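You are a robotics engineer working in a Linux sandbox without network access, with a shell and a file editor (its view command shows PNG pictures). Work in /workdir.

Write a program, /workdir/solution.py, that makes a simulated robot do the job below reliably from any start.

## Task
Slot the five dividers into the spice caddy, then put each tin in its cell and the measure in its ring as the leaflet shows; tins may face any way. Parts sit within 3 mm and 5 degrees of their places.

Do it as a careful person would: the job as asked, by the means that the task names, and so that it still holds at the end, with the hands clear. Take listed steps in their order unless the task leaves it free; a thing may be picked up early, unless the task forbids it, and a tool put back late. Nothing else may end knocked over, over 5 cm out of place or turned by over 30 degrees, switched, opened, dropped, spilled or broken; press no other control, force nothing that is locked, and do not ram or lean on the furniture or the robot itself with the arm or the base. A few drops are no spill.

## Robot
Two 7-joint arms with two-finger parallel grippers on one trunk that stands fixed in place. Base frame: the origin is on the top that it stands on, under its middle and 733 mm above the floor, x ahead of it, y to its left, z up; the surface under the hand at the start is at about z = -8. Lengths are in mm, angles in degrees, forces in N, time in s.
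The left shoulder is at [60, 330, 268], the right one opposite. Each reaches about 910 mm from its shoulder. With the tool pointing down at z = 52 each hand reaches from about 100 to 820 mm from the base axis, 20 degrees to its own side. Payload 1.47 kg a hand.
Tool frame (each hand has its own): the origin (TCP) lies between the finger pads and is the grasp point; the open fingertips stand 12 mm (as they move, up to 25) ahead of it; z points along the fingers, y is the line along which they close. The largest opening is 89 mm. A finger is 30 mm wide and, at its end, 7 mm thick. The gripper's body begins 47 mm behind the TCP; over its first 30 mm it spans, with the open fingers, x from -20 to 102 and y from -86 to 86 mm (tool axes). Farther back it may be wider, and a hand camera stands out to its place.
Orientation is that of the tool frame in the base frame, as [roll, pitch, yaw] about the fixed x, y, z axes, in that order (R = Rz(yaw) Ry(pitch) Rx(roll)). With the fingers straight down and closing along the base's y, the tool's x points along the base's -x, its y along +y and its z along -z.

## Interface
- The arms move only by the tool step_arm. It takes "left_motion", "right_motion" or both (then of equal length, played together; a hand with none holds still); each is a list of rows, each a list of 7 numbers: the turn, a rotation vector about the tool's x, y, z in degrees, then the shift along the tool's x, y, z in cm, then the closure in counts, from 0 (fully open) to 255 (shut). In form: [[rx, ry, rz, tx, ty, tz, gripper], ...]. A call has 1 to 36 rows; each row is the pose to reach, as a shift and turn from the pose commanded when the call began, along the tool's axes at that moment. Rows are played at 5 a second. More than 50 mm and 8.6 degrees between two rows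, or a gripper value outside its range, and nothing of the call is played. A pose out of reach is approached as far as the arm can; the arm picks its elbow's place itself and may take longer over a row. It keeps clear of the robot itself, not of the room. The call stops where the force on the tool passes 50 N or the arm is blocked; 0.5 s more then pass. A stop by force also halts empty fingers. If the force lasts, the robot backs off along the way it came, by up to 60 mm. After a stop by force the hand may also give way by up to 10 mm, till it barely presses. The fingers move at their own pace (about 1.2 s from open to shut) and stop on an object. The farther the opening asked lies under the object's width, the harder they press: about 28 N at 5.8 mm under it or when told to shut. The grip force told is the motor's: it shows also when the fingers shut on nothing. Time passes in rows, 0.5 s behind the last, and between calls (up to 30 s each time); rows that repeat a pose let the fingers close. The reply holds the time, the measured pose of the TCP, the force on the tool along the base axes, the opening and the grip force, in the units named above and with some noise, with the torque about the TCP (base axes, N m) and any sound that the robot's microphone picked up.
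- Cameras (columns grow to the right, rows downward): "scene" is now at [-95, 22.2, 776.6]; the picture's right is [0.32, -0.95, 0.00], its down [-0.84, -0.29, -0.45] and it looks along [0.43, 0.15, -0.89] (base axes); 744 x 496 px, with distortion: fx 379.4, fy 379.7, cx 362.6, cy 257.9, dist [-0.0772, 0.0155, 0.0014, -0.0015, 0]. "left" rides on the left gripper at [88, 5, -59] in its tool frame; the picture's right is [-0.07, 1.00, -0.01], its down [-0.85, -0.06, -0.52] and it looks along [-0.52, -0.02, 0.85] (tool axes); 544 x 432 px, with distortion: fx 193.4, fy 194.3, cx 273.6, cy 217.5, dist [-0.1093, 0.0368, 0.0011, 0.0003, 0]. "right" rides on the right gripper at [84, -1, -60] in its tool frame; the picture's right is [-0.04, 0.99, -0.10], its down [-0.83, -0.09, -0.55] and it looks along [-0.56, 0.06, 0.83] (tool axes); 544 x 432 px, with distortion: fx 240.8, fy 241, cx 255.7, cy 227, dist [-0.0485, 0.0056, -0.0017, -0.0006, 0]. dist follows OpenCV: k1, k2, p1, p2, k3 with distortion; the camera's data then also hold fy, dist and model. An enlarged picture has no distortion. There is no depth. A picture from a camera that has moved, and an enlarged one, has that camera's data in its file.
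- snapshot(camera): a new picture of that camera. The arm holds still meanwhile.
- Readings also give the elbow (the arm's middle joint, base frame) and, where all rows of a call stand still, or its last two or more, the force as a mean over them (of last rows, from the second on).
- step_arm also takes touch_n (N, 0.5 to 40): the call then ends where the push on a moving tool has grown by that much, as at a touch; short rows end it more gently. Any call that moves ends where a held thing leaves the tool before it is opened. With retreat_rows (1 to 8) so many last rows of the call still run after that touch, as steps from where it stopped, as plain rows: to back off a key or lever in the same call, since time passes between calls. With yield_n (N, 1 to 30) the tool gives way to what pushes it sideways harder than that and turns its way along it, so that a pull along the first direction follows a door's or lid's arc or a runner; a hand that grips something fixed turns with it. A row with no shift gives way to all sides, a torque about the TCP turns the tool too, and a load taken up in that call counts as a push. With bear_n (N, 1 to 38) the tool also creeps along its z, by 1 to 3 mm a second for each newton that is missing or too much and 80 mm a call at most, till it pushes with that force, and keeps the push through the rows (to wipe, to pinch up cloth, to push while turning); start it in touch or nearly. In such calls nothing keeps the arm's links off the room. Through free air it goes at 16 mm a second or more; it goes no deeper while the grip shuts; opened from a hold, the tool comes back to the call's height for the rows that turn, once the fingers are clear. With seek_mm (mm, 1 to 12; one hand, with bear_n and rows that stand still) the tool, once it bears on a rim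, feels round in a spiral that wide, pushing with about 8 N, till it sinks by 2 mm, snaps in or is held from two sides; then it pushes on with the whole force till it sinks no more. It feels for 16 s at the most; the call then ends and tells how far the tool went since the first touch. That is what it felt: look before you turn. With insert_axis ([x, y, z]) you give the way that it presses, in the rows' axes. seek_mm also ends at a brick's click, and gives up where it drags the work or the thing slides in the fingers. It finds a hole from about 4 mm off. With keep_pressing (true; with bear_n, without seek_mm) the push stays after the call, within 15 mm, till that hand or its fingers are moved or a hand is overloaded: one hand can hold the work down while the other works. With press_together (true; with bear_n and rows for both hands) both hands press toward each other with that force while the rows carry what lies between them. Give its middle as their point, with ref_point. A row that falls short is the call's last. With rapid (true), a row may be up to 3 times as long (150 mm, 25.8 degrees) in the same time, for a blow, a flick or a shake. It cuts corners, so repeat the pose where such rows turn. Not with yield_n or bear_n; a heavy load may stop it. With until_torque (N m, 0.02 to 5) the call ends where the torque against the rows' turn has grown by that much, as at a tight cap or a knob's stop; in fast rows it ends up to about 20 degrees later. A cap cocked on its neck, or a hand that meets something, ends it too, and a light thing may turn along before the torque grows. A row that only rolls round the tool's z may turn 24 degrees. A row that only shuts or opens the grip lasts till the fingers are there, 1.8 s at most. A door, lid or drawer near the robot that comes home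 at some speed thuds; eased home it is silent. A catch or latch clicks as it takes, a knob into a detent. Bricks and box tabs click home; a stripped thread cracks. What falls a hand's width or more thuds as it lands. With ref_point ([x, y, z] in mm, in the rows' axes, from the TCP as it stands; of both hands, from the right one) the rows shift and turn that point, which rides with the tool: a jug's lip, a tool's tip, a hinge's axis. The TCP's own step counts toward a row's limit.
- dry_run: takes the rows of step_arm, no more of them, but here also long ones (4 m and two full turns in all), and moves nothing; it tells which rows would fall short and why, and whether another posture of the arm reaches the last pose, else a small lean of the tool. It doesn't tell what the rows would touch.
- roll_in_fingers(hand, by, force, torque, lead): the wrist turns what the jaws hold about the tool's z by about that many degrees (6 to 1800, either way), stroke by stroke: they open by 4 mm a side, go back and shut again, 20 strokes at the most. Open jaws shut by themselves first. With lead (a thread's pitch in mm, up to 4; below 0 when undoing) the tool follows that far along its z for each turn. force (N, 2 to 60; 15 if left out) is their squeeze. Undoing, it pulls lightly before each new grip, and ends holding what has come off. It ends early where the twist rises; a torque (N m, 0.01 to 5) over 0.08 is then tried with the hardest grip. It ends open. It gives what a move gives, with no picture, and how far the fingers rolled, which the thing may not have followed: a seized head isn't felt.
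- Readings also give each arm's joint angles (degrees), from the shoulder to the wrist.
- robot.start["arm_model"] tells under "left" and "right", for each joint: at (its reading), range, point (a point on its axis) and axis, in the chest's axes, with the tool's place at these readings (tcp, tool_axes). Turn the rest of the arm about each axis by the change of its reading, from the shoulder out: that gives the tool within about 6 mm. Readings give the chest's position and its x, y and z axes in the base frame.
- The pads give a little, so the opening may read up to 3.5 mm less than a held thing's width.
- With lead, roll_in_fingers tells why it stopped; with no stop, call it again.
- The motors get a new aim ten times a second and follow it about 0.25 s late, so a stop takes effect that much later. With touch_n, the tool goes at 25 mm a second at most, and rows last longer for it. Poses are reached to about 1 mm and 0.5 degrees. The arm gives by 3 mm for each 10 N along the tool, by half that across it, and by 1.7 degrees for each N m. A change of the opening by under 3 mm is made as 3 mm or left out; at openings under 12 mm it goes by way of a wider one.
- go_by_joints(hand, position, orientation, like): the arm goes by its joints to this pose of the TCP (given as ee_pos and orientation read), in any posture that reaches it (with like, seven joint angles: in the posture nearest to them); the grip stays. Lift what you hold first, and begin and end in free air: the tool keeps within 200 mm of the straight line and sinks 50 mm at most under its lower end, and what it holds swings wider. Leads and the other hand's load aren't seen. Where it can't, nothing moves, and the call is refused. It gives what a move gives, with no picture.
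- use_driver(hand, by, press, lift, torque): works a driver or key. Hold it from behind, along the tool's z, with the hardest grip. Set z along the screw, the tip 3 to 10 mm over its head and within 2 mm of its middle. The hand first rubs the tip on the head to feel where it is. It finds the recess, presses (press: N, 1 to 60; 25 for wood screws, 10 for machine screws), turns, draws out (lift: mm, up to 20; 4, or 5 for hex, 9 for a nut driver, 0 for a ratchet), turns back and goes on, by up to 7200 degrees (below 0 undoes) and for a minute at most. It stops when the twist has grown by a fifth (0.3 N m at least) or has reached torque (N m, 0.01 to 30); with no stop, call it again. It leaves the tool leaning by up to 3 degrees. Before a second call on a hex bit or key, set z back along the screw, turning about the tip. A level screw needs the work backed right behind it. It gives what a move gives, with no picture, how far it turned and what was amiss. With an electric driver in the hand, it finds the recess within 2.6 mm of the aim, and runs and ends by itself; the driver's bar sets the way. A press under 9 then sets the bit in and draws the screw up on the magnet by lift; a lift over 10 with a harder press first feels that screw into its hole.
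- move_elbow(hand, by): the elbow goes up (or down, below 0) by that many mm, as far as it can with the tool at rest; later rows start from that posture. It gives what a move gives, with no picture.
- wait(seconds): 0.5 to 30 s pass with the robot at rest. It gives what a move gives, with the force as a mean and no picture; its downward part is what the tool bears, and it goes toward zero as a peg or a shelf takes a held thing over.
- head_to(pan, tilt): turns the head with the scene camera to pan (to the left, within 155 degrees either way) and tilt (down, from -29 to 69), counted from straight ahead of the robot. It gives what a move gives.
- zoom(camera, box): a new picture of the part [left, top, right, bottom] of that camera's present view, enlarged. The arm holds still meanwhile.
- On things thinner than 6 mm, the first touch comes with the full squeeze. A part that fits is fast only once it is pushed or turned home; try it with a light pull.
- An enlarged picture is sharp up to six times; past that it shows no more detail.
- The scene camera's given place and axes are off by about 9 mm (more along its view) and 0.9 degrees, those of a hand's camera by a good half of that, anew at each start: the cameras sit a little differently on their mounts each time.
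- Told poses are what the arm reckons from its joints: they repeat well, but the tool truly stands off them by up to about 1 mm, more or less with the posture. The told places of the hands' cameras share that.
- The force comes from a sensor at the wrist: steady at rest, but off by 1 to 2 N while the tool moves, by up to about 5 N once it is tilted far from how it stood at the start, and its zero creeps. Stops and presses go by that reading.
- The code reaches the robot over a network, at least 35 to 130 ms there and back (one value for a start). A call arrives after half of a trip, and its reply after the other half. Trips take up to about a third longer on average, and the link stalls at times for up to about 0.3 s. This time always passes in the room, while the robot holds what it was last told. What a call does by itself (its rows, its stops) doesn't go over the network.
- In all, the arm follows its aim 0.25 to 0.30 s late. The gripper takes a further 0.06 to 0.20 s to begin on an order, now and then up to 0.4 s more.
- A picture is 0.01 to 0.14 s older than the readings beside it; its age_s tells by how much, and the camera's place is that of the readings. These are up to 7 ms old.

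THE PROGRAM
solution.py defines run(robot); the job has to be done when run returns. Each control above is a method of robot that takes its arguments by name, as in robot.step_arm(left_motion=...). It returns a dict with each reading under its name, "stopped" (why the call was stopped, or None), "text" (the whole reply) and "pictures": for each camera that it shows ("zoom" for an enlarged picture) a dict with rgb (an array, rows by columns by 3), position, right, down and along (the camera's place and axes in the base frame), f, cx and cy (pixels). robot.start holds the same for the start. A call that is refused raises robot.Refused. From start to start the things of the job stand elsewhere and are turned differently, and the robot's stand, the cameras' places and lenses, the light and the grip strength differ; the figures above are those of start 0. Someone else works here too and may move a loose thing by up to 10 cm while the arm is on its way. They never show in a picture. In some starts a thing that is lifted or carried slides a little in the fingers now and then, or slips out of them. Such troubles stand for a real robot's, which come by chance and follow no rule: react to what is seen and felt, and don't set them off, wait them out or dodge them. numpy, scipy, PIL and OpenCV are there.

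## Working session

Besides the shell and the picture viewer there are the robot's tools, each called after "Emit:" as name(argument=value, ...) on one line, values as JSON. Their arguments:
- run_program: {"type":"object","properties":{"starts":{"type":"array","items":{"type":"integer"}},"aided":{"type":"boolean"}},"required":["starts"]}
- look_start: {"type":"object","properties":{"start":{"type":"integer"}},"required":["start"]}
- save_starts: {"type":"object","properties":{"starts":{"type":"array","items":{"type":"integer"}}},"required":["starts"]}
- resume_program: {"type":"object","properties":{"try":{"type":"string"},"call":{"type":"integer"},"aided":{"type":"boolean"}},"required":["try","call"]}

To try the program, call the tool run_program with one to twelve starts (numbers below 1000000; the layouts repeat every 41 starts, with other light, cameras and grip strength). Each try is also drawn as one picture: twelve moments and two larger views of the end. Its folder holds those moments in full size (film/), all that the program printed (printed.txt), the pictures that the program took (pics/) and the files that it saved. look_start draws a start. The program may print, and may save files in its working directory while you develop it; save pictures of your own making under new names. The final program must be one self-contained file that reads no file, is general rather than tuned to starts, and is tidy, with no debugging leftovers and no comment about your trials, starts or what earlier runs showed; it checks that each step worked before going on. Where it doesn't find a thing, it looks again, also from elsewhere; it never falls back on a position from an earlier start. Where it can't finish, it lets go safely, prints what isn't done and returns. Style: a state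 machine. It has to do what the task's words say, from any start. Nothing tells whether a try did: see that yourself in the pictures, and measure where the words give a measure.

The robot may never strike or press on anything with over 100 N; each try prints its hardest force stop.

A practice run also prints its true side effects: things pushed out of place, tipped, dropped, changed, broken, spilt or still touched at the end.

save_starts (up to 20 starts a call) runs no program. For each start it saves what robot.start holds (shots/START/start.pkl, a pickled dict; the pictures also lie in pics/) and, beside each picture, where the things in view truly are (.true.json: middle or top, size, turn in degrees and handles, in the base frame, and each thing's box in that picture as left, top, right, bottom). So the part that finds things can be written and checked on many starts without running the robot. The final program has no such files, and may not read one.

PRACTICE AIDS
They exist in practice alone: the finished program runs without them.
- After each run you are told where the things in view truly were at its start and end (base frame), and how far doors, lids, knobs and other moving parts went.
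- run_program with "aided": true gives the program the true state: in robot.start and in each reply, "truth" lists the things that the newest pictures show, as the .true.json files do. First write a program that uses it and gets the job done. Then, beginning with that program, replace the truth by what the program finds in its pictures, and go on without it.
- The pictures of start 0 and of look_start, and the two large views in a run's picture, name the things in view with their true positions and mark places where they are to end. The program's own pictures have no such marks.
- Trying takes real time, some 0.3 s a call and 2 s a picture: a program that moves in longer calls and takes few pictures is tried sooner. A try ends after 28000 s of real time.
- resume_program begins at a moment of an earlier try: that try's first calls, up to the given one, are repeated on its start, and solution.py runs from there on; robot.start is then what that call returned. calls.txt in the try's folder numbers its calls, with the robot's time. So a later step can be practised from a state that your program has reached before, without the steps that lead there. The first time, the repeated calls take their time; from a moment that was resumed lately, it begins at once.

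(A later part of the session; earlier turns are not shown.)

```bash
cd /workdir && cat src/40_finding.py src/50_room.py
```

```text
# ---------------------------------------------------------------- finding things

def blend(views, points, measure):
    """The mean over the views of measure(colours) at a grid of points, and how many views saw each."""
    total, count = 0.0, 0.0
    for view in views:
        colours, seen = view.sample(points)
        seen = cv2.erode(seen.astype(np.float32), np.ones((5, 5), np.uint8))
        total, count = total + measure(colours).T * seen.T, count + seen.T
    return (total / np.maximum(count, 1)).T, count.T


def texture(colours):
    """The fine detail, evened out in strength, and its square."""
    light = lightness(colours)
    detail = blur(light, 1.0) - blur(light, 4.0)
    detail /= np.sqrt(blur(detail * detail, 5.0) + 1e-3)
    return np.dstack([detail, detail * detail])


def find_table(views, middle):
    """The height at which the views agree best on what lies below."""
    def agreement(z):
        mean, count = blend(views, Patch(at_height(middle, z), (450, 750), 6).points, texture)
        return np.sum(count * mean[..., 0] ** 2 - mean[..., 1])

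    return max(np.arange(-300.0, 100.0, 6), key=agreement)


def woodiness(colours):
    """Lightness, counted only where the colour is warm."""
    red, blue = colours[..., 0], colours[..., 2]
    return colours[..., :2].mean(-1) / 100 * np.clip((red - blue) / (red + blue + 10) / 0.2, 0, 1)


def line_mean(image, yaw, length):
    """The mean of the image along a line of that length, in pixels, through each pixel."""
    half = int(length / 2) + 2
    rows, columns = np.mgrid[-half:half + 1, -half:half + 1]
    x, y, _ = heading(yaw)
    kernel = np.maximum(1 - np.abs(columns * y - rows * x), 0) * (np.abs(columns * x + rows * y) <= length / 2)
    return cv2.filter2D(image, -1, kernel / kernel.sum(), borderType=cv2.BORDER_CONSTANT)


def find_caddy(views, middle, half, scale=None):
    """The wooden rim at the middle's height that stands out best on all four sides.

    While its scale is unknown, the caddy is still empty and is known by its wooden floor too.
    """
    patch = Patch(middle, half, 4)
    wood = blend(views, patch.points, woodiness)[0]
    rim, floor, gap = wood, 1.0, 10
    if scale is None:
        rim, gap, scale = cv2.dilate(wood, np.ones((4, 4))), 20, 1.0
        floor = np.minimum(ndimage.minimum_filter(wood, 25) / 0.6, 1)
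    best = (-np.inf, None)
    for yaw in np.arange(0.0, 180.0, 3):
        sides = []
        for turn, reach, length in zip(range(0, 360, 90), [Caddy.HALF_X, Caddy.HALF_Y] * 2, [180, 235] * 2):
            outward = heading(yaw + turn)[:2] / patch.step
            outside = slide(wood, *(gap * outward))
            fall = np.tanh(8 * (rim - outside) / (rim + outside + 0.3))
            sides.append(slide(line_mean(fall, yaw + turn + 90, length / patch.step), *((reach * scale - 4) * outward)))
        _, score, _, pixel = cv2.minMaxLoc((np.min(sides, 0) + np.mean(sides, 0)) * floor)
        if score > best[0]:
            best = score, Caddy(patch.at(*pixel), turn_by(UP * yaw), scale)
    return best[1]


def with_ring_placed(caddy, views):
    """The caddy, or the caddy turned half round, whichever has a ring where it belongs."""
    def ring_contrast(candidate):
        circles = candidate.world(Caddy.RING + np.array([17.5, 24.5])[:, None, None] * spokes(40))
        circles = circles[:, candidate.local(circles[1])[:, 0] > Caddy.HALF_X + 12]
        total = 0.0
        for view in views:
            colours, seen = view.sample(circles)
            total += np.sum(np.tanh(-5 * np.diff(warm_lightness(colours), axis=0)) * seen.all(0))
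        log("ring", total)  #dbg
        return total

    return max(caddy, caddy.put(caddy.place, caddy.axes @ turn_by(UP * 180)), key=ring_contrast)


def paleness(colours):
    return np.sqrt(colours.min(-1))


def find_leaflet(views, caddy, table):
    """The pale sheet with the two dark pictures in its lowest row that faces the caddy."""
    pattern = np.zeros((24, 48), np.float32)
    pattern[:22, 3:45] = 1
    pattern[14:21, 20:28] = pattern[15:21, 33:41] = 0
    pattern = blur(pattern, 1.0)

    def match(yaw, distance):
        leaflet = Leaflet(at_height(caddy.place, table) + distance * heading(yaw + 90), turn_by(UP * yaw), 1.0)
        patch, facing = leaflet.sheet((0, 95), (520, 120), 10), [v for v in views if leaflet.faces(v)]
        if not facing:
            return -1.0, yaw, distance, None
        image = blend(facing, patch.points, paleness)[0][:24]
        _, score, _, (column, _) = cv2.minMaxLoc(cv2.matchTemplate(image, pattern, cv2.TM_CCOEFF_NORMED))
        return score, yaw, distance, leaflet.put(patch.at(column + 23.5, 21.5), leaflet.axes)

    best = max(match(yaw, distance) for yaw in range(0, 360, 10) for distance in range(110, 400, 20))
    best = max(match(best[1] + a, best[2] + b) for a in range(-8, 9, 2) for b in range(-20, 21, 5))
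    log("leaflet", best[:3])  #dbg
    return best[3] if best[0] > 0.5 else None


def edge_directions(colours):
    """The directions of colour steps, with their angles doubled so that opposite ones add up."""
    tones = blur(log_colour(colours), 0.7)
    steps = np.gradient(tones, axis=1) + 1j * np.gradient(tones, axis=0)
    field = np.sum(steps * steps, -1) / (np.sum(np.abs(steps) ** 2, -1) + 0.004)
    return np.dstack([field.real, field.imag])


def circle_scores(views, patch):
    """How well a circle with a radius of eleven grid steps fits round each point of the patch."""
    rows, columns = np.mgrid[-13:14, -13:14]
    band = np.maximum(1 - np.abs(np.hypot(rows, columns) - 11), 0)
    kernel = band / band.sum() * np.exp(2j * np.arctan2(rows, columns))
    field = blend(views, patch.points, edge_directions)[0]
    return cv2.filter2D(field[..., 0], -1, kernel.real) + cv2.filter2D(field[..., 1], -1, kernel.imag)


def standing_guesses(kind, views, ground, half, scale):
    """Cylinders under the level circles that their tops would show, the clearest first."""
    found = []
    for rise in (3, 13, 30):
        patch = Patch(ground + (kind.HEIGHT * scale + rise) * UP, half, kind.WIDTH * scale / 22)
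        scores = circle_scores(views, patch) - rise / 500
        found += [(score, patch.at(column, row)) for score, column, row in peaks(scores, 8, 0.38)]
    return [[kind(place, np.eye(3), scale)] for _, place in sorted(found, key=lambda item: -item[0])]


def lying_guesses(kind, views, ground, half, scale):
    """For each blot in the colour of a cylinder's wall, the ways in which one might lie there."""
    patch = Patch(ground + (0.8 * kind.WIDTH + 2) * UP, half, 2)
    wall = blend(views, patch.points, kind.wall_tone)[0]
    middles = [patch.at(column, row) - 0.3 * kind.WIDTH * UP
               for _, column, row in peaks(blur(wall, 4) - blur(wall, 14), 8, 0.12)]
    turns = [turn_by(UP * yaw) @ turn_by([0, 90, 0]) for yaw in range(0, 360, 20)]
    return [[kind(middle + axes[:, 2] * kind.WALL_DEPTH * scale, axes, scale) for axes in turns] for middle in middles]


def divider_guesses(family, views, ground, half, scale):
    """Dividers on edge under the wooden ridges in sight, the clearest first."""
    patch = Patch(ground + (family.HEIGHT * scale + 3) * UP, half, 2)
    wood = blend(views, patch.points, woodiness)[0]
    yaws, kinds = np.arange(0.0, 180.0, 1.5), (LongDivider, ShortDivider)
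    best, choice = np.zeros(wood.shape, np.float32), np.zeros((*wood.shape, 2), int)
    for i, yaw in enumerate(yaws):
        beside = np.maximum(*(slide(wood, *(s * 5.5 * heading(yaw + 90)[:2])) for s in (1, -1)))
        ridge = np.clip(5 * (wood - beside) / (wood + beside + 0.6), -0.2, 1) + np.minimum(wood, 2) / 5 - 0.6
        for j, kind in enumerate(kinds):
            score = line_mean(ridge, yaw, kind.HALF * scale) * kind.HALF / 100
            choice[score > best] = i, j
            best = np.maximum(best, score)
    return [[kinds[choice[row, column, 1]](patch.at(column, row), turn_by(UP * yaws[choice[row, column, 0]]), scale)]
            for _, column, row in peaks(best, 5, 0.25)]


def confirmed(guesses, views, known, plausible, limit=40):
    """The parts whose outlines the pictures bear out. Each entry of guesses lists ways for one part to lie."""
    def fresh(part):
        return plausible(part) and not any(part.overlaps(other) for other in known + found)

    found = []
    for ways in itertools.islice((ways for ways in guesses if fresh(ways[0])), limit):
        if len(ways) > 3:
            ways = sorted(ways, key=lambda way: -sum(way.edges_in(view, 3)[1].found.sum() for view in views))[:3]
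        part, share = max((way.located(views) for way in ways), key=lambda fit: fit[1])
        if share > 0.5: log("   found", part.name, part.middle, part.lean, share, fresh(part))  #dbg
        if share > 0.66 and fresh(part):
            found.append(part)
    return found


def read_plan(view, leaflet):
    """The colours of the lids in the leaflet's picture from above, in the order of the caddy's cells.

    Returns None unless each of them is seen.
    """
    patch = leaflet.sheet((125, 50), (85, 65), 0.68)
    scores = cv2.dilate(circle_scores([view], patch), np.ones((3, 3)))
    flip = np.array([1, -1])

    def grid(size):
        each = [slide(scores, *(cell[:2] * flip * size)) for cell in Caddy.CELLS]
        _, score, _, middle = cv2.minMaxLoc((np.mean(each, 0) + np.min(each, 0)) / 2)
        return score, size, middle

    score, size, middle = max(map(grid, np.arange(0.44, 0.56, 0.005)))
    log("plan", score, size, middle)  #dbg
    if score < 0.62:
        return None

    def colour(spot):
        disc = middle + (spot + np.r_[6 * spokes(8), 12 * spokes(16)])[:, :2] * flip * size
        return np.median(view.sample(patch.at(*disc.T))[0], 0)

    colours, seen = view.sample(patch.points)
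    paper = np.percentile(colours[seen], 85, 0)
    sense = min((1, -1), key=lambda s: colour(s * Caddy.RING).sum())
    return np.array([colour(sense * cell) for cell in Caddy.CELLS]) * 255 / paper


def match_colours(seen, printed):
    """Pairs seen colours with printed ones. Returns the pairs of indices."""
    def traits(colours):
        tones = log_colour(np.array(colours))
        hues = tones - tones.mean(1, keepdims=True)
        return np.c_[hues / np.sqrt(norm(hues)[:, None] + 0.15), 0.6 * tones.max(1)]

    return list(zip(*linear_sum_assignment(norm(traits(seen)[:, None] - traits(printed)) ** 2)))


# ---------------------------------------------------------------- moving about the room

CARRY_HEIGHT = 85.0
SURVEY_HEIGHT = 380.0


def column(foot, radius, height):
    return (at_height(foot, 0) + radius * spokes(36) + np.arange(0, height, 12)[:, None, None] * UP).reshape(-1, 3)


def capsule(a, b, radius):
    return (np.linspace(a, b, 4)[:, None] + radius * unit(box_surface((-3, -3, -3), (3, 3, 3), 1))).reshape(-1, 3)


class Room:
    """What stands where, and how an arm gets about in it. One arm works while the other is parked."""

    def __init__(self, robot):
        self.arms = [Arm(robot, side) for side in ("left", "right")]
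        self.working = None
        self.caddy = self.leaflet = None
        self.parts, self.seats, self.spots = [], [], []
        feet = [at_height(arm.kinematics.shoulder, 0) for arm in self.arms]
        self.stand = [column(foot, 64, 340) for foot in feet]
        if "head pan, tilt" in robot.start:
            self.stand += [column([-20, 0, 0], 60, 30), column([-20, 0, 0], 40, 600)]
        self.opposite = {arm: self.upper_arm(other) for arm, other in zip(self.arms, self.arms[::-1])}

    def upper_arm(self, arm):
        """Points round the shoulder and the upper arm of a parked arm."""
        places, axes, _, _ = arm.kinematics.forward(arm.kinematics.solve([self.parking_pose(arm)])[0])
        shoulder, elbow, hinge = places[0, 1], places[0, 3], axes[0, 1]
        return np.r_[capsule(shoulder - 40 * hinge, shoulder + 60 * hinge, 85), capsule(shoulder, elbow, 65)]

    @property
    def table(self):
        return self.caddy.place[2] - Caddy.HEIGHT * self.caddy.scale

    def tall_things(self):
        """Points on the robot's stand, on the leaflet, and on a fence along the back of the work top."""
        if self.leaflet is None:
            return np.concatenate(self.stand)
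        fence = self.leaflet.world(box_surface((-900, 160, 110), (900, 180, 190), 20))
        return np.concatenate(self.stand + [self.leaflet.surface(), fence])

    def seated(self, kind=Part):
        return [seat.part(self.caddy) for seat in self.seats if seat.filled and issubclass(seat.kind, kind)]

    def low_things(self, near, but):
        parts = [part for part in self.parts + self.seated() if part is not but and apart(part.place, near) < 300]
        return np.concatenate([thing.surface() for thing in [self.caddy] + parts])

    def loose(self, kind):
        return [part for part in self.parts if isinstance(part, kind)]

    def empty_seats(self, kind=Part):
        return [seat for seat in self.seats if not seat.filled and issubclass(seat.kind, kind)]

    def lacks(self, kind):
        return len(self.loose(kind)) < len(self.empty_seats(kind))

    def parts_for(self, seat):
        parts, seats = self.loose(seat.kind), self.empty_seats(seat.kind)
        if seat.colour is None or not parts:
            return parts
        pairs = match_colours([part.colour for part in parts], [other.colour for other in seats])
        return [parts[i] for i, j in pairs if seats[j] is seat]

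    def in_the_way(self, placed):
        """The loose parts that take up some of a placed part's room."""
        tree = cKDTree(placed.surface())
        return [part for part in self.parts if tree.query(part.surface())[0].min() < 4]

    def leeway(self, arm, joints, boxes):
        """For each posture, how far the arm stays from the tall things."""
        points = np.r_[self.tall_things(), self.opposite[arm]]
        middles, radii = arm.kinematics.balls(joints)
        gaps = cKDTree(points).query(middles)[0]
        if self.caddy:
            gaps = np.minimum(gaps, middles[..., 2] - self.table - 50)
        return np.minimum(clearance(arm.kinematics.poses(joints), boxes, points), (gaps - radii).min(1))

    def headroom(self, poses, boxes):
        """How far each pose stays above the height at which things are carried."""
        floor = self.table + CARRY_HEIGHT if self.leaflet else SURVEY_HEIGHT - 80
        return lowest(poses, boxes) - floor

    def routes(self, arm, goal):
        start, goal = arm.aim, arm.unwound(goal)
        yield [goal]
        top = max(start[2], goal[2])
        sideways = heading(bearing(goal - start) + 90)
        for rise in (15, 50, 110, 190, 280):
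            up, over = at_height(start, top + rise), at_height(goal, top + rise)
            middles = [shifted((up + over) / 2, bow * sideways) for bow in (0, 70, -70, 160, -160, 280, -280)]
            yield from ([middle, goal] for middle in middles + [up, over])
            yield [up, over, goal]
            for middle in middles:
                yield from ([up, middle, goal], [middle, over, goal], [up, middle, over, goal])

    def travel(self, arm, goal):
        if not self.get_to(arm, goal):
            raise Trouble(f"the {arm.side} arm has no clear way to where it is needed")

    def get_to(self, arm, goal):
        """Takes the arm to a pose above the work, by the first route that is clear. Returns whether there was one."""
        if self.working not in (None, arm):
            self.park(self.working)
        self.working = arm
        if norm(arm.unwound(goal) - arm.aim) < 0.5:
            return True
        boxes = arm.boxes()
        ends = np.r_[[arm.joints], arm.kinematics.solve([goal])[0]]
        gap = min(self.leeway(arm, ends, boxes).min() - 2, 18)
        dip = min(self.headroom(arm.kinematics.poses(ends), boxes).min(), 0) - 6
        for route in self.routes(arm, goal):
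            if arm.barred(route).any():
                continue
            postures, reached = arm.kinematics.solve(route)
            swept = subdivide(arm.joints, postures, 2, 10)
            if (reached.all() and self.headroom(arm.kinematics.poses(swept), boxes).min() > dip
                    and self.leeway(arm, swept, boxes).min() > gap):
                if len(route) > 1: log("  route", np.array(route).round().tolist())  #dbg
                return all(arm.swing(*stage) for stage in zip(route, postures)) or self.get_to(arm, goal)
        log("  NO ROUTE", arm.aim, goal)  #dbg
        return False

    def parking_pose(self, arm):
        shoulder = arm.kinematics.shoulder
        yaw = np.sign(shoulder[1]) * 45
        return make_pose(at_height(shoulder + 380 * heading(yaw), SURVEY_HEIGHT), yaw, 10)

    def park(self, arm):
        self.working = arm
        self.travel(arm, self.parking_pose(arm))
        self.working = None

    def usable(self, arm, poses, boxes, gap=22.0):
        """Which of the poses the arm can take with that much leeway."""
        joints, good = arm.kinematics.solve(poses)
        good &= (np.abs(joints[:, 6]) < TWIST_LIMIT) & (np.abs(joints[:, 0]) < SWING_LIMIT) & ~arm.barred(poses)
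        if good.any():
            good[good] = self.leeway(arm, joints[good], boxes) > gap
        return good

    def travel_to_any(self, arm, poses, gap=22.0):
        """Goes to the first of the poses that is clear above the work. Returns whether there was one."""
        poses, boxes = np.asarray(poses), arm.boxes()
        poses = poses[self.usable(arm, poses, boxes, gap) & (self.headroom(poses, boxes) > 0)]
        return any(self.get_to(arm, pose) for pose in poses[:8])

    def watch(self, arm, place, points, concern=1.0):
        """A picture of the points from about that place, or None if the camera can't be got there.

        concern tells how much it matters that none of them is hidden.
        """
        inward = -heading(arm.outward(place))
        ways = np.array(list(itertools.product((0, 90, -90), (0, 90), range(-120, 121, 30), (5, 25, 45))))
        poses = np.array([arm.camera_pose(place + back * inward + rise * UP, arm.outward(place) + twist, tilt)
                          for back, rise, twist, tilt in ways])
        hidden = np.array([1 - view.sample(points)[1].mean() for view in arm.previews(poses)])
        turns = np.abs(arm.unwound(poses) - arm.aim)[:, 3:].sum(1)
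        costs = concern * hidden + np.abs(ways) @ [1 / 300, 1 / 300, 1 / 1000, 0] + turns / 1000
        return self.look(arm, points) if self.travel_to_any(arm, poses[np.argsort(costs)]) else None

    def overlook(self, arm, point, yaw, height):
        """Takes the arm's camera over a point of the caddy, with about that yaw, so that it sees enough of the rim."""
        inner = np.array([Caddy.HALF_X - 35, Caddy.HALF_Y - 35, 0])
        place = self.caddy.world(np.clip(self.caddy.local(point), -inner, inner)) + height * UP
        inward, hiding = -heading(arm.outward(place)), self.seated(Cylinder)
        ways = np.array(list(itertools.product((0, 40, -40, 90, -90, 150), (0, 50, 110),
                                               (0, 30, -30, 70, -70), (0, -15, 15))))
        poses = np.array([arm.camera_pose(place + back * inward + rise * UP, yaw + turn, 20 + tilt)
                          for back, rise, turn, tilt in ways])
        costs = np.abs(ways).sum(1) + 1000 * ~arm.kinematics.solve(poses)[1]
        best = np.argsort(costs)[:60]
        sights = np.array([min(self.caddy.sides_in_sight(view.without(hiding))) for view in arm.previews(poses[best])])
        if not self.travel_to_any(arm, poses[best][np.argsort(costs[best] + 15 * np.maximum(16 - sights, 0))]):
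            raise Trouble(f"the {arm.side} hand can't get a view of the caddy")

    def look(self, arm, points=None):
        """A picture in which whatever the robot's stand covers is masked."""
        arm.rest()
        view = arm.look(points)
        for post in self.stand[:2]:
            for rings in np.array_split(post, 7):
                if np.min((rings - view.place) @ view.axes[:, 2]) > 20:
                    view.hide(rings - (rings - rings.mean(0)) * [0.25, 0.25, -0.4])
        return view

    def nearest_arm(self, point):
        return min(self.arms, key=lambda arm: apart(arm.kinematics.shoulder, point))
```

```bash
cd /workdir && cat src/60_planning.py src/70_looking.py
```

```text
# ---------------------------------------------------------------- planning

Transfer = namedtuple("Transfer", "cost arm part hold pick goal place")


def hover(room, poses, boxes, least=20.0):
    """The poses drawn up, square to the closing line, till the boxes are at carrying height."""
    closing = axes_of(poses)[..., 1]
    way = UP - closing * closing[..., 2:]
    raised = np.array(poses)
    raised[..., :3] += way / way[..., 2:] * np.maximum(3 - room.headroom(poses, boxes), least)[..., None]
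    return raised


def best_grip(room, arm, part, hold, obstacles):
    """The cost and the pose of the best way for the arm to have that hold on the part where it is."""
    poses = arm.unwound(part.tool_poses(hold, part.SPINS))
    hand, loaded = hand_boxes(part.opening), loaded_boxes(part.opening, hold)
    poses = poses[(np.abs(poses[:, 5]) < 16) & (axes_of(poses)[:, 2, 2] < -0.2)
                  & (lowest(poses, hand) > room.table + 6)]
    if len(poses):
        poses = poses[room.usable(arm, poses, hand, 6)]
    if len(poses):
        poses = poses[room.usable(arm, hover(room, poses, loaded), loaded, 6)]
    if not len(poses):
        return np.inf, None
    gaps = clearance(poses, hand, obstacles)
    leeway = room.leeway(arm, arm.kinematics.solve(poses)[0], hand)
    costs = 20 * np.exp(-gaps / 2) + 20 * np.exp(-leeway / 10) + (arm.twist(poses) / 110) ** 2 + np.abs(poses[:, 5]) / 8
    costs[gaps < -1] = np.inf
    return costs.min(), poses[np.argmin(costs)] if gaps.max() >= -1 else None


def plan_transfer(room, part, goal, arms):
    """The best way for one of the arms to take the part to a seat or spot in one grip, or None."""
    best, least, placed = None, np.inf, goal.part(room.caddy)
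    at_part, at_goal = (room.low_things(end.place, part) for end in (part, placed))
    ways = [(cost + (arm is not room.working), arm, hold) for arm in arms for cost, hold in part.holds(arm)]
    for cost, arm, hold in sorted(ways, key=lambda way: way[0]):
        if cost + 1 >= least:
            break
        pick_cost, pick = best_grip(room, arm, part, hold, at_part)
        if cost + pick_cost < least:
            place_cost, place = best_grip(room, arm, placed, hold, at_goal)
            if cost + pick_cost + place_cost < least:
                least = cost + pick_cost + place_cost
                best = Transfer(least, arm, part, hold, pick, goal, place)
    return best


def plan_stopover(room, part, seat=None):
    """A transfer to a free place; if a seat is given, to one from which the part can go on to it."""
    for goal in room.spots + [other for other in room.seats if not other.filled]:
        placed = goal.part(room.caddy)
        if goal.kind is type(part) and not room.in_the_way(placed):
            transfer = plan_transfer(room, part, goal, room.arms)
            if transfer and (seat is None or plan_transfer(room, placed, seat, room.arms)):
                return transfer
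    return None


def plan_for(room, seat):
    """The next transfer toward filling the seat, or None."""
    parts, intruders = room.parts_for(seat), room.in_the_way(seat.part(room.caddy))
    for intruder in intruders:
        if intruder not in parts:
            return plan_stopover(room, intruder)
    for plan in (lambda part: plan_transfer(room, part, seat, room.arms), lambda part: plan_stopover(room, part, seat)):
        transfers = list(filter(None, map(plan, intruders or parts)))
        if transfers:
            return min(transfers, key=lambda transfer: transfer.cost)
    return None


# ---------------------------------------------------------------- keeping track of things

MOUNT_SPREAD = 5, 5, 5, 0.6, 0.6, 0.6
WOOD = np.array([200.0, 165.0, 100.0])
SCAN_REACH = 350.0
KINDS = LongDivider, ShortDivider, Tin, Measure


def plausible(room, part):
    """Whether a part can rest where it seems to, and is not a picture or a piece of the caddy."""
    points, caddy = part.surface(), room.caddy
    x, y, _ = room.leaflet.local(part.middle)
    if abs(x) < Leaflet.HALF and y > 0 or not -7 < points[:, 2].min() - room.table < 45:
        return False
    if apart(room.nearest_arm(part.middle).kinematics.shoulder, part.middle) < 75:
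        return False
    if isinstance(part, Divider):
        return not caddy.covers(part.middle, 3) or caddy.covers(part.middle, -14)
    if apart(part.place, caddy.world(Caddy.RING)) < 20 and part.place[2] < caddy.place[2] + 3:
        return False
    return not 30 < part.lean < 60 or caddy.covers(part.middle, 20)


def feel_floor(room, arm):
    """The height of the empty caddy's floor as the shut fingers feel it, or None if it is out of their reach."""
    floor, boxes = room.caddy.world(-Caddy.DEPTH * UP), hand_boxes(0)
    outward = arm.outward(floor)
    poses = np.array([make_pose(floor - back * heading(outward), outward + twist, tilt)
                      for tilt, twist, back in itertools.product((0, 12, -12, 24), (0, 60, -60), (0, 50, -50))])
    poses[:, 2] += floor[2] - lowest(poses, boxes)
    poses = poses[room.usable(arm, poses, boxes) & (clearance(poses, boxes, room.caddy.surface()) > 10)]
    arm.grip(0)
    if not len(poses) or not room.travel_to_any(arm, hover(room, poses, boxes)):
        return None
    above = arm.aim
    lead = above[2] - lowest(above, boxes)
    touched = arm.feel_down(floor[2] + lead, 6)
    log("floor", arm.pose, touched and touched - lead - floor[2], arm.force)  #dbg
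    arm.move(above)
    return None if touched is None or touched > floor[2] + lead + 6 else touched - lead


def scan(room, middle, turn):
    """Looks at the work top round a point from three sides, and notes the parts that are there."""
    arm, ground = room.nearest_arm(middle), at_height(middle, room.table)
    points = Patch(ground + 40 * UP, 260, 40).points
    arm.grip(WIDEST)
    views = [room.watch(arm, ground + 380 * UP + 130 * heading(arm.outward(middle) + turn + side), points)
             for side in (-120, 0, 120)]
    if any(views):
        take_stock(room, list(filter(None, views)), ground)


def take_stock(room, views, ground):
    """Replaces what is known of the parts round a point, as far as the pictures show them whole."""
    def in_sight(part):
        points = (part.core()[:, None] + 20 * spokes(8)).reshape(-1, 3)
        counts = np.sum([view.sample(points)[1] for view in views], 0)
        return np.abs(points - ground).max() < SCAN_REACH and counts.all() and counts.mean() > min(1.5, len(views) - 0.5)

    def still_there(part):
        seen, share = part.located(views)
        return share > 0.55 and apart(seen.middle, part.middle) < 4

    room.parts = [part for part in room.parts if not in_sight(part) or still_there(part)]
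    for kind, guess in ((Tin, standing_guesses), (Measure, standing_guesses), (Divider, divider_guesses),
                        (Tin, lying_guesses), (Measure, lying_guesses)):
        if room.lacks(kind):
            found = confirmed(guess(kind, views, ground, SCAN_REACH + 20, room.caddy.scale), views,
                              room.parts + room.seated(), lambda part: plausible(room, part))
            room.parts += filter(in_sight, found)
    log("scanned", ground, len(views), [len(room.loose(kind)) for kind in KINDS])  #dbg


def fit_caddy(room, view, hiding):
    """Fits the caddy to a picture in which some things hide parts of it. Returns whether it was in its place."""
    view = view.without(hiding + room.seated(Cylinder))
    caddy, share = room.caddy.fitted([view], [8, 8, 1, 0, 0, 3], (8, 4, 2, 1.5))
    log("   caddy", room.caddy.local(caddy.place), wrap(caddy.yaw - room.caddy.yaw), share, caddy.sides_borne_out(view))  #dbg
    if share > 0.55 and min(caddy.sides_borne_out(view)) >= 8:
        room.caddy = caddy
    return room.caddy is caddy


def examine(room, arm, seat, yaw):
    """The tin or the measure that stands in a seat, as seen from right above it, or None."""
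    room.overlook(arm, seat.part(room.caddy).place, yaw, 200)
    view = room.look(arm, room.caddy.corners(25))
    if not fit_caddy(room, view, [seat.part(room.caddy)]):
        raise Trouble("the caddy is not where it was")
    seen, share = seat.part(room.caddy).located([view])
    seen.colour = seat.colour
    log("   CHECK", seat.name, (seen.place - seat.part(room.caddy).place) @ room.caddy.axes, seen.lean, share, arm.drift)  #dbg
    return seen if share > 0.5 else None


def relocate_caddy(room, arm):
    """Looks for the caddy from high above, as it may have been moved."""
    for turn in (0, 60, -60):
        former = room.caddy
        room.overlook(arm, former.place, arm.outward(former.place) + turn, 330)
        hiding = [arm.carried()] if arm.load else []
        view = room.look(arm, former.corners(110))
        if fit_caddy(room, view, hiding):
            return
        caddy = find_caddy([view.without(hiding)], former.place, 320, former.scale)
        room.caddy = caddy.put(caddy.place, turn_by(UP * (former.yaw + wrap(caddy.yaw - former.yaw, 180))))
        log("   caddy sought", room.caddy.place, room.caddy.yaw)  #dbg
        if fit_caddy(room, view, hiding):
            return
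        room.caddy = former
    raise Trouble("the caddy is not to be found")
```

```bash
cd /workdir && cat src/80_job.py; ls runs dev; cat dev/harness.py dev/build.py
```

```text
# ---------------------------------------------------------------- the state machine

PATIENCE = 4


class Job:
    """Each state is a method that does one step, checks it and returns the next state."""

    def __init__(self, robot):
        self.robot, self.room = robot, Room(robot)
        self.seat = self.transfer = None
        self.setbacks = self.inspections = 0

    def run(self):
        state = self.stand_ready
        while state:
            state = _enter(self, state)  #dbg
            try:
                state = state()
            except (Trouble, self.robot.Refused) as trouble:
                log("TROUBLE", trouble)  #dbg
                state = self.after_setback(trouble)
        left = [seat.name for seat in self.room.empty_seats()] if self.room.seats else ["everything"]
        print("Not done: " + ", ".join(left) if left else "The caddy is complete.")

    def after_setback(self, trouble):
        self.setbacks += 1
        if self.setbacks <= PATIENCE:
            return self.recover if self.room.seats else self.find_work
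        print(f"Giving up: {trouble}.")
        if self.setbacks > PATIENCE + 2 or self.room.working is None:
            return None
        return self.put_back if self.room.working.load else self.finish

    def stand_ready(self):
        for arm in self.room.arms:
            arm.move(at_height(arm.aim, SURVEY_HEIGHT))
            pose = self.room.parking_pose(arm)
            if not arm.swing(pose, arm.kinematics.solve([pose])[0][0]):
                arm.move(pose)
        return self.find_work

    def find_work(self):
        room, views = self.room, []
        for places in (((510, 330), (570, 60), (360, -30)), ((700, 250), (450, -150), (400, 650))):
            for arm in room.arms:
                arm.grip(WIDEST)
                for x, y in places:
                    place = np.array([x, y * np.sign(arm.kinematics.shoulder[1]), SURVEY_HEIGHT + 70])
                    if room.travel_to_any(arm, [arm.camera_pose(place, arm.outward(place) / 2, 22)]):
                        views.append(room.look(arm))
            middle = np.array([480.0, 0, 0])
            caddy = find_caddy(views, at_height(middle, find_table(views, middle) + 24), (450, 600))
            caddy, share = caddy.fitted(views, [20, 20, 20, 0, 0, 5, 4], (16, 10, 6))
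            log("caddy", caddy.place, caddy.yaw, caddy.scale, share)  #dbg
            leaflet = find_leaflet(views, caddy, caddy.place[2] - Caddy.HEIGHT)
            if share > 0.2 and leaflet:
                room.caddy = caddy
                room.leaflet, _ = leaflet.fitted(list(filter(leaflet.faces, views)), [20, 20, 5, 0, 0, 5], (16, 10, 6))
                return self.calibrate
        raise Trouble("the caddy or its leaflet is not to be seen")

    def calibrate(self):
        """Measures the caddy from all round and feels its floor, which also tells how each camera sits."""
        room = self.room
        for arm in room.arms[::-1]:
            caddy, views = room.caddy, []
            outward = arm.outward(caddy.place)
            arm.grip(WIDEST)
            for twist, tilt, height in ((-115, 25, 200), (-60, 0, 190), (0, 35, 330), (0, 5, 180),
                                        (60, 35, 220), (115, 5, 200)):
                yaw = outward + twist
                place = caddy.place + height * UP + 3 * (30 - tilt) * heading(yaw)
                ways = sorted(itertools.product((0, 50, 100, 170, -60, -120), (0, 40, 80, 140, 200)), key=norm)
                if room.travel_to_any(arm, [arm.camera_pose(place - back * heading(outward) + rise * UP, yaw, tilt)
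                                            for back, rise in ways]):
                    views.append(room.look(arm, caddy.corners(15)))
            for side in (110, -110):
                views.append(room.watch(arm, caddy.place + 330 * UP + 230 * heading(outward + side), caddy.corners(15)))
            views = list(filter(None, views))
            caddy, share = caddy.fitted(views, [20, 20, 20, 0, 0, 5, 6, *MOUNT_SPREAD], (16, 10, 5, 2.5, 1.5))
            log("rough", arm.side, len(views), caddy.place, caddy.yaw, caddy.scale * 100, share, views[0].mount)  #dbg
            if len(views) < 4 or share < 0.85:
                raise Trouble("the caddy could not be measured")
            room.caddy = caddy = with_ring_placed(caddy, views)
            floor = feel_floor(room, arm)
            if floor is not None:
                caddy = caddy.put(at_height(caddy.place, floor + Caddy.DEPTH * caddy.scale), caddy.axes)
                room.caddy, share = caddy.fitted(views, [5, 5, 0, 0, 0, 1, 2, *MOUNT_SPREAD], (4, 2.5, 1.5))
            log("calibrated", arm.side, len(views), room.caddy.place, room.caddy.yaw, room.caddy.scale * 100, share, views[0].mount)  #dbg
            wood = Patch(caddy.world(-Caddy.DEPTH * UP), 40, 10).points
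            arm.mount = views[0].mount
            arm.tint = np.median([view.sample(wood)[0] for view in views], (0, 1, 2)) / WOOD
            log("tint", arm.tint)  #dbg
        return self.read_leaflet

    def read_leaflet(self):
        room = self.room
        panel = room.leaflet.sheet((135, 50), (85, 65), 10)
        for offset, arm in itertools.product(([0, -190, 230], [-90, -260, 180], [60, -220, 330]), room.arms):
            arm.grip(WIDEST)
            view = room.watch(arm, panel.middle + room.leaflet.axes @ offset, panel.points, 4)
            colours = read_plan(view, room.leaflet) if view else None
            if colours is not None:
                room.seats = list_seats(colours)
                return self.search
        raise Trouble("the leaflet can't be read")

    def search(self):
        """Looks over the work top, the likeliest places first, till no part is missing."""
        room = self.room
        sides = sorted(([-350, -30, 0], [350, -30, 0]), key=lambda side: -(room.leaflet.axes @ side)[1])
        farther = [[0, -150, 0], [400, -250, 0], [-400, -250, 0], [650, 0, 0], [-650, 0, 0]]
        places = [room.caddy.place + room.leaflet.axes @ offset for offset in sides + farther]
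        if self.transfer:
            places.insert(0, self.transfer.part.middle)
        for place in places:
            scan(room, place, 40 * self.setbacks)
            if not any(map(room.lacks, KINDS)):
                break
        return self.identify

    def identify(self):
        """Takes a close look at the lid of each tin that has not had one."""
        room = self.room
        tins = [tin for tin in room.loose(Tin) if tin.colour is None]
        arm = room.nearest_arm(np.mean([tin.place for tin in tins] or [room.caddy.place], 0))
        while tins:
            tin = min(tins, key=lambda other: apart(other.place, arm.pose))
            tins.remove(tin)
            for rise, other in itertools.product((125, 220), sorted(room.arms, key=lambda other: other is not arm)):
                other.grip(WIDEST)
                place = at_height(tin.place + rise * tin.axes[:, 2], room.table + Tin.HEIGHT + rise)
                view = room.watch(other, place, tin.lid(), 4)
                tin.colour = tin.lid_colour(view) if view else None
                log("   lid", tin.middle, tin.colour)  #dbg
                if tin.colour is not None:
                    break
            else:
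                room.parts.remove(tin)
        return self.choose

    def choose(self):
        room, seats = self.room, self.room.empty_seats()
        if not seats:
            return self.inspect if self.inspections < 3 else self.finish
        source = np.mean([part.middle for part in room.loose(seats[0].kind)] or [room.caddy.place], 0)
        shoulder = room.nearest_arm(source).kinematics.shoulder
        for seat in sorted((seat for seat in seats if seat.step == seats[0].step),
                           key=lambda seat: -apart(seat.part(room.caddy).place, shoulder)):
            transfer = plan_for(room, seat)
            if transfer:
                self.seat, self.transfer = seat, transfer
                log("PLAN", seat.name, transfer.arm.side, transfer.cost, transfer.goal is seat, transfer.pick, transfer.place)  #dbg
                return self.approach
        raise Trouble(f"no part for {seats[0].name} is in sight and in reach")

    def approach(self):
        """Takes a close look at the part, to see that it is still there and just how it stands."""
        room, (_, arm, expected, _, pick, goal, _) = self.room, self.transfer
        arm.grip(expected.opening)
        if not room.travel_to_any(arm, [hover(room, pick, arm.boxes(), rise) for rise in (70, 20)], 5):
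            raise Trouble(f"the hand can't get above the {expected.name}")
        view = room.look(arm, expected.surface()[:, None] + 20 * spokes(4))
        part, share = expected.located([view])
        log("   close", expected.local(part.place), part.lean, share)  #dbg
        if share < 0.55 or apart(part.middle, expected.middle) > 10:
            room.parts.remove(expected)
            raise Trouble(f"the {part.name} is not where it was")
        room.parts[room.parts.index(expected)] = part
        self.transfer = plan_transfer(room, part, goal, [arm])
        return self.grasp if self.transfer else self.choose

    def grasp(self):
        room, (_, arm, part, hold, pick, _, _) = self.room, self.transfer
        above = hover(room, pick, loaded_boxes(part.opening, hold))
        if np.abs(arm.unwound(above) - arm.aim)[3:].max() > 20:
            room.travel(arm, above)
        near = pick + (above - pick) * min(1, 30 / (above - pick)[2])
        arm.move(near)
        arm.follow([pick], 5, touch_n=TOUCH)
        if norm(arm.pose - pick) > 2.5:
            raise Trouble(f"the fingers met something on their way round the {part.name}")
        arm.grip(0)
        log("   grip", arm.opening, part.WIDTH * part.scale, arm.pose - pick, arm.force)  #dbg
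        if not arm.has(part):
            arm.grip(part.opening)
            raise Trouble(f"the fingers missed the {part.name}")
        arm.load = hold
        room.parts.remove(part)
        if isinstance(part, Cylinder) and part.lean < 4 and not room.caddy.covers(part.place, 45):
            room.spots.append(Spot(part))
        arm.move(near, pace=12)
        arm.move(above)
        return self.carry

    def carry(self):
        """Takes the part over the caddy, and looks how it sits in the fingers and where the caddy stands."""
        room, (_, arm, part, _, _, _, _), place = self.room, self.transfer, self.aim_at_goal()
        if isinstance(part, Divider):
            if not room.travel_to_any(arm, [hover(room, shifted(place, ahead * heading(place[3])), arm.boxes())
                                            for ahead in (40, 20, -40, -12)], 5):
                raise Trouble(f"the {part.name} can't be taken over the caddy")
            view = room.look(arm, arm.carried().world([[part.HALF - 70, 0, 0], [part.HALF + 20, 0, 0]]))
        else:
            room.overlook(arm, place[:3], place[3], 200)
            view = room.look(arm, arm.carried().surface()[:, None] + 12 * spokes(4))
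        if not arm.has(part):
            raise Trouble(f"the {part.name} has slipped out of the fingers")
        before = arm.carried()  #dbg
        carried, share = arm.carried().located_in_hand(view)
        log("   in hand", before.local(carried.place), Rotation.from_matrix(before.axes.T @ carried.axes).as_rotvec(degrees=True), share, arm.opening, arm.force)  #dbg
        arm.note_load(carried)
        if isinstance(part, Divider):
            room.travel(arm, hover(room, shifted(place, -12 * heading(place[3])), arm.boxes()))
        if not fit_caddy(room, room.look(arm), [arm.carried()]):
            raise Trouble("the caddy is not where it was")
        self.aim_at_goal()
        return self.slot_in if isinstance(part, Divider) else self.lower

    def aim_at_goal(self):
        """Works out anew where the tool has to stand for the held part to be in its place."""
        room, (_, arm, part, _, _, goal, _) = self.room, self.transfer
        placed = goal.part(room.caddy)
        _, place = best_grip(room, arm, placed, arm.load, room.low_things(placed.place, part))
        if place is None:
            raise Trouble(f"the {part.name} can't be set down as it is held")
        self.transfer = self.transfer._replace(place=shifted(place, -turn_by(place[3] * UP) @ arm.drift))
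        return self.transfer.place

    def slot_in(self):
        """Dips the divider's near end into its slot, slides it up to the wall and lets the far end in."""
        room, (_, arm, part, _, _, goal, _) = self.room, self.transfer
        seated = goal.part(room.caddy).spun_like(arm.carried())

        def pose(ahead, near, far):
            """With the divider's lower corners that much ahead of their places, and that high over the rim."""
            pitch = (far - near) / (2 * part.HALF * part.scale)
            rise = Caddy.DEPTH * part.scale + (near + far) / 2
            change = np.array([ahead + part.HEIGHT * pitch, 0, rise, 0, np.degrees(pitch), 0, 0])
            return seated.nudged(change).tool_poses(arm.load, [0])[0]

        back = 0.5 + part.BEVEL
        arm.move(pose(-back, 14, 28))
        arm.tare()
        arm.follow([pose(-back, -6, 10)], 2, touch_n=PUSH)
        log("   dip", not arm.stopped, (arm.force @ axes_of(arm.pose)).round(1), arm.moment @ axes_of(arm.pose))  #dbg
        if arm.caught():
            arm.jiggle(pose(-back - 1.5, -6, 10), 2)
        for ahead in (0.5, 2, 3.5, 5):
            arm.follow([pose(ahead, -6, 8)], 1.5, touch_n=PUSH)
            log("   slide", ahead, not arm.stopped, (arm.force @ axes_of(arm.pose)).round(1), arm.moment @ axes_of(arm.pose))  #dbg
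            if arm.force @ seated.axes[:, 0] < -0.7:
                arm.follow([pose(ahead, -6, -6)], 1, touch_n=PUSH)
                return self.set_down
        raise Trouble(f"the {part.name} did not find its slot")

    def lower(self):
        room, (_, arm, _, _, _, _, place) = self.room, self.transfer
        room.travel(arm, hover(room, place, arm.boxes()))
        arm.move(shifted(place, (Caddy.DEPTH + 8) * UP))
        arm.tare()
        arm.follow([shifted(place, 3 * UP)], 3, touch_n=TOUCH)
        return self.set_down

    def set_down(self):
        _, arm, part, _, _, _, place = self.transfer
        stands = arm.ease_down(place[2]) if isinstance(part, Tin) else arm.work_down(place[2])
        if not stands or not arm.has(part):
            raise Trouble(f"the {part.name} did not go down into its place")
        log("   down", arm.pose - place)  #dbg
        arm.let_go()
        return self.press if isinstance(part, Divider) else self.check

    def press(self):
        """Presses the divider home with shut fingers, which also tells how high it stands."""
        room, (_, arm, part, _, _, goal, place) = self.room, self.transfer
        placed = goal.part(room.caddy)
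        height = place[2] + placed.place[2] - lowest(place, hand_boxes(0))
        arm.move(at_height(arm.aim, height + 10), pace=12)
        arm.grip(0)
        touched = arm.feel_down(height, 5)
        log("   pressed", touched and touched - height, arm.force)  #dbg
        arm.move(hover(room, arm.aim, arm.boxes()))
        arm.look()  #dbg
        if touched is None or abs(touched - height) > 3:
            raise Trouble(f"the {part.name} does not sit on the caddy's floor")
        return self.note(placed, True)

    def check(self):
        """Looks how the part stands in its seat. What it is off by goes to correct the arm's aim."""
        room, (_, arm, part, _, _, goal, place) = self.room, self.transfer
        arm.move(hover(room, arm.aim, arm.boxes()), pace=20)
        if goal is not self.seat:
            return self.note(goal.part(room.caddy), False)
        seen = examine(room, arm, goal, place[3])
        if seen is None:
            raise Trouble(f"the {part.name} is not to be seen in its place")
        miss = at_height(seen.place - goal.part(room.caddy).place, 0)
        if norm(miss) < 4:
            arm.drift += 0.5 * miss @ turn_by(place[3] * UP)
        return self.note(seen, norm(miss) < 1.8 + 0.2 * self.setbacks and seen.lean < 4)

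    def inspect(self):
        """Looks once more at every tin and at the measure, as later work may have moved them."""
        room, arm = self.room, self.room.nearest_arm(self.room.caddy.place)
        arm.grip(WIDEST)
        for seat in room.seats:
            if issubclass(seat.kind, Cylinder):
                seen = examine(room, arm, seat, arm.outward(room.caddy.place))
                seat.filled = seen is not None and seen.lean < 4 and apart(seen.place, seat.part(room.caddy).place) < 2.4
                if seen is not None and not seat.filled:
                    room.parts.append(seen)
        self.inspections += 1
        return self.choose if room.empty_seats() else self.finish

    def note(self, placed, exact):
        if exact and self.transfer.goal is self.seat:
            self.seat.filled, self.setbacks = True, 0
        else:
            self.room.parts.append(self.transfer.part.put(placed.place, placed.axes))
            self.setbacks += 1
            if self.setbacks > PATIENCE:
                raise Trouble(f"the {placed.name} would not stay in its place")
        return self.choose

    def recover(self):
        """Draws the hand up and finds the caddy again."""
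        room = self.room
        arm, former = room.working, room.caddy
        arm.look()  #dbg
        arm.follow([hover(room, arm.aim, arm.boxes(), 0)], 15)
        if arm.load and not arm.has(arm.load):
            arm.load = None
        relocate_caddy(room, arm)
        if arm.load:
            return self.carry if apart(former.place, room.caddy.place) > 8 else self.put_back
        return self.search

    def put_back(self):
        """Stands the part where it was taken from."""
        room, (_, arm, part, _, pick, _, _) = self.room, self.transfer
        room.travel(arm, hover(room, pick, arm.boxes()))
        arm.tare()
        arm.follow([shifted(pick, 15 * UP)], 3, touch_n=PUSH)
        if not arm.stopped:
            arm.follow([shifted(pick, -8 * UP)], 1.5, touch_n=PUSH)
        log("   put back", arm.pose - pick, arm.stopped)  #dbg
        arm.let_go()
        room.parts.append(part)
        arm.move(hover(room, arm.aim, arm.boxes()), pace=15)
        return self.choose if self.setbacks <= PATIENCE else self.finish

    def finish(self):
        self.room.park(self.room.working)


def run(robot):
    Job(robot).run()


dev:
acc.py
base0.py
build.py
col.pkl
coldata.py
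coltest.py
ed.py
err.py
harness.py
l.sh
leaf0.pkl
leaf1.pkl
leaf10.pkl
leaf11.pkl
leaf12.pkl
leaf13.pkl
leaf14.pkl
leaf15.pkl
leaf16.pkl
leaf17.pkl
leaf18.pkl
leaf19.pkl
leaf2.pkl
leaf20.pkl
leaf21.pkl
leaf22.pkl
leaf23.pkl
leaf24.pkl
leaf25.pkl
leaf26.pkl
leaf27.pkl
leaf28.pkl
leaf29.pkl
leaf3.pkl
leaf30.pkl
leaf31.pkl
leaf32.pkl
leaf33.pkl
leaf34.pkl
leaf35.pkl
leaf36.pkl
leaf37.pkl
leaf38.pkl
leaf39.pkl
leaf4.pkl
leaf40.pkl
leaf5.pkl
leaf6.pkl
leaf7.pkl
leaf8.pkl
leaf9.pkl
lib.py
m.py
mont.py
simplan.py
v.py
x_dry.py
x_slot.py
x_survey.py

runs:
004_start0
005_start0
005_start2
006_start12
006_start2
006_start7
006_start9
007_start1
007_start10
007_start13
007_start16
007_start22
007_start28
007_start29
007_start3
007_start30
007_start37
007_start4
007_start8
008_start10
008_start13
008_start28
009_start10
009_start13
009_start28
010_start0
010_start2
010_start7
011_start0
011_start2
011_start7
012_start0
012_start2
012_start7
013_start2
014_start2
015_start2
016_start0
016_start2
016_start7
017_start0
017_start2
017_start7
018_start0
019_start0
019_start1
019_start12
019_start13
019_start22
019_start29
019_start37
019_start4
019_start8


# ---- development harness
import pickle as _pickle, os as _os, sys as _sys, traceback as _tb, io as _io, zlib as _zlib, base64 as _b64
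np.set_printoptions(precision=2, suppress=True, linewidth=220)
_LOG = open("log.txt", "w", buffering=1); _N = [0, 0.0]; _ST = open("states.pkl", "wb"); _print = print
def log(*a):
    _print(f"[{_N[0]} {_N[1]:.0f}s]", *[round(float(x), 2) if isinstance(x, (float, np.floating)) else x for x in a], file=_LOG)
def print(*a): log("PRINT", *a); _print(" ".join(map(str, a))[:110])
class _P(_pickle.Pickler):
    def persistent_id(s, o):
        if isinstance(o, type) and globals().get(o.__name__) is o: return ("c", o.__name__)
        if isinstance(o, _Recorder): return ("r", 0)
        if isinstance(o, np.ndarray) and o.dtype == np.float32 and o.size > 1e5: return ("z", o.shape)
class _U(_pickle.Unpickler):
    def persistent_load(s, p): return globals()[p[1]] if p[0] == "c" else s.robot if p[0] == "r" else np.zeros(p[1], np.float32)
def _enter(job, state):
    global _RESUME
    if _RESUME:
        u = _U(_io.BytesIO(_zlib.decompress(_b64.b85decode(_RESUME[2])))); u.robot = job.robot; old = u.load()
        for new, o in zip([job.room] + job.room.arms, [old["room"]] + old["room"].arms): o.__dict__ = {**new.__dict__, **o.__dict__}
        job.__dict__.update(old); _N[0] = _RESUME[0]; state = getattr(job, _RESUME[1]); _RESUME = None
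        open("first.txt", "w").write(str(_N[0]))
    b = _io.BytesIO(); _P(b).dump(job.__dict__); _pickle.dump((_N[0], state.__name__, _zlib.compress(b.getvalue())), _ST); _ST.flush()
    log(state.__name__)
    return state
class _Recorder:
    def __init__(s, robot):
        s._r = robot; s.start = robot.start; s.Refused = robot.Refused; s._f = open("rec.pkl", "wb"); s._dump("start", {}, robot.start)
    def _dump(s, name, kw, r):
        if isinstance(r, dict):
            r = dict(r); r["pictures"] = {k: {a: (b if a != "rgb" else 0) for a, b in p.items()} for k, p in r.get("pictures", {}).items()}
        _pickle.dump((name, kw, r), s._f); s._f.flush()
    def __getattr__(s, name):
        f = getattr(s._r, name)
        def call(**kw):
            try: r = f(**kw)
            except s.Refused as e:
                s._dump(name, kw, str(e)); log("REFUSED", name, e); raise
            _N[0] += 1; _N[1] = r.get("t", _N[1]); s._dump(name, kw, r); s.last = r
            for k in r:
                if "sound" in k or "hear" in k: log("  SOUND", k, r[k])
            return r
        return call
_run = run
def run(robot):
    t0 = _os.times()
    try:
        if _RESUME:
            job = Job.__new__(Job); job.robot = _Recorder(robot)
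            try: job.__init__(job.robot)
            except Exception: job.room = Room.__new__(Room); job.room.arms = []
            job.run()
        else: _run(_Recorder(robot))
    except Exception:
        log(_tb.format_exc()); _print("CRASH", _tb.format_exc()[-300:])
    t1 = _os.times(); log("real", t1.elapsed - t0.elapsed, "cpu", t1.user - t0.user)
# build.py [final] [run:call] [extra.py ...]
import glob,sys,pickle,base64
s=''.join(open(f).read() for f in sorted(glob.glob('/workdir/src/*.py')))
if 'final' in sys.argv: s=''.join(l for l in s.splitlines(True) if '#dbg' not in l).rstrip()+'\n'
else:
    blob=None
    for a in sys.argv[1:]:
        if ':' in a:
            run,call=a.split(':'); f=open(f'/workdir/runs/{run}/states.pkl','rb')
            while True:
                try: n,name,b=pickle.load(f)
                except EOFError: break
                if n==int(call) and blob is None: blob=(n,name,base64.b85encode(b).decode()); print('resume at',n,name,len(b))
            assert blob
        else: s+=open(a).read()
    s+=f'\n_RESUME={blob!r}\n'+open('/workdir/dev/harness.py').read()
compile(s,'solution.py','exec')
open('/workdir/solution.py','w').write(s); print(len(s.splitlines()),'lines')
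```

```bash
cd /workdir && python3 dev/build.py && cat dev/l.sh dev/acc.py dev/v.py dev/ed.py && df -h /workdir | tail -1
```

```text
2004 lines
#!/bin/bash
# l.sh run pattern [width] [from] [to]
grep -E "$2" /workdir/runs/$1/log.txt | sed -E 's/ +/ /g; s/\[ /[/g; s/ \]/]/g; s/np\.int64//g; s/^\[([0-9]+) [0-9]+s\]/\1/; s/True/T/g; s/False/F/g; s/([0-9]{2}\.[0-9])[0-9]/\1/g; s/\b0\.([0-9])/.\1/g' | awk -v a=${4:-0} -v b=${5:-99999} '$1+0>=a && $1+0<=b' | cut -c1-${3:-150}
exec(open('/workdir/dev/lib.py').read())
for run in sys.argv[1:]:
    R=record(run); T={}; cad=None
    for name,kw,r in R:
        if isinstance(r,dict) and r.get('truth') and r['pictures']:
            tr=r['truth']['things'] if isinstance(r['truth'],dict) else r['truth']
            for t in tr:
                if t['name'].startswith('bamboo'): cad=t
            if cad is None: continue
            k=cad['size'][0]/300; C=Caddy(at_height(cad['centre']-20*k*heading(cad['yaw']),cad['foot_top_z'][1]),turn_by(UP*cad['yaw']),k)
            for t in tr:
                l=C.local(t['centre'])
                if t is not cad and (C.covers(t['centre']) or apart(l,Caddy.RING)<20):
                    key=t['name'].split()[0]+(str(round(l[1]/30)) if 'long' in t['name'] else str(round(l[0]/60)) if 'short' in t['name'] else '')
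                    T[key]=(l,wrap(t['yaw']-cad['yaw'],90),t['tilt'])
    o=[]
    for key,(l,yaw,tilt) in T.items():
        if key in NAMES: l=l-Caddy.CELLS[NAMES.index(key)]
        o.append(f"{key} {l[0]*k:.1f},{l[1]*k:.1f},{l[2]:.1f}"+(f" y{yaw:.0f}" if key not in NAMES else '')+(f" t{tilt:.0f}" if tilt else ''))
    print(run,f'k={k:.3f}','; '.join(o))
# python3 dev/v.py ncols scale run:call,call,... ...
exec(open('/workdir/dev/lib.py').read())
n=int(sys.argv[1]); sc=float(sys.argv[2]); ims=[]
for a in sys.argv[3:]:
    run,calls=a.split(':'); arms,L=views_of(run)
    for c in calls.split(','):
        lo,hi=(list(map(int,c.split('-')))*2)[:2]
        for l in L:
            if lo<=l.call<=hi:
                v=l(); im=cv2.resize(v.rgb,None,fx=sc,fy=sc,interpolation=cv2.INTER_AREA if sc<1 else cv2.INTER_CUBIC); ims.append(label(im,f'{run[4:]} {l.call}'))
show(ims,n)
"""helpers for editing the sources"""
import re,glob
def _file(key): return glob.glob(f'/workdir/src/{key}*.py')[0]
def sub(key,a,b):
    f=_file(key); s=open(f).read(); assert s.count(a)==1,(s.count(a),a); open(f,'w').write(s.replace(a,b))
def redef(key,name,text,nth=0):
    """replace def/class `name` (with its body) by text"""
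    f=_file(key); L=open(f).read().split('\n')
    i=[k for k,l in enumerate(L) if re.match(rf'\s*(def|class) {name}\b',l)][nth]
    ind=len(L[i])-len(L[i].lstrip()); j=i+1
    while j<len(L) and (not L[j].strip() or len(L[j])-len(L[j].lstrip())>ind): j+=1
    while not L[j-1].strip(): j-=1
    if text.strip(): L[i:j]=text.strip('\n').split('\n')
    else: del L[i-1:j+(ind==0)]
    open(f,'w').write('\n'.join(L))
/dev/vda        252G  3.0G   79G   4% /
```

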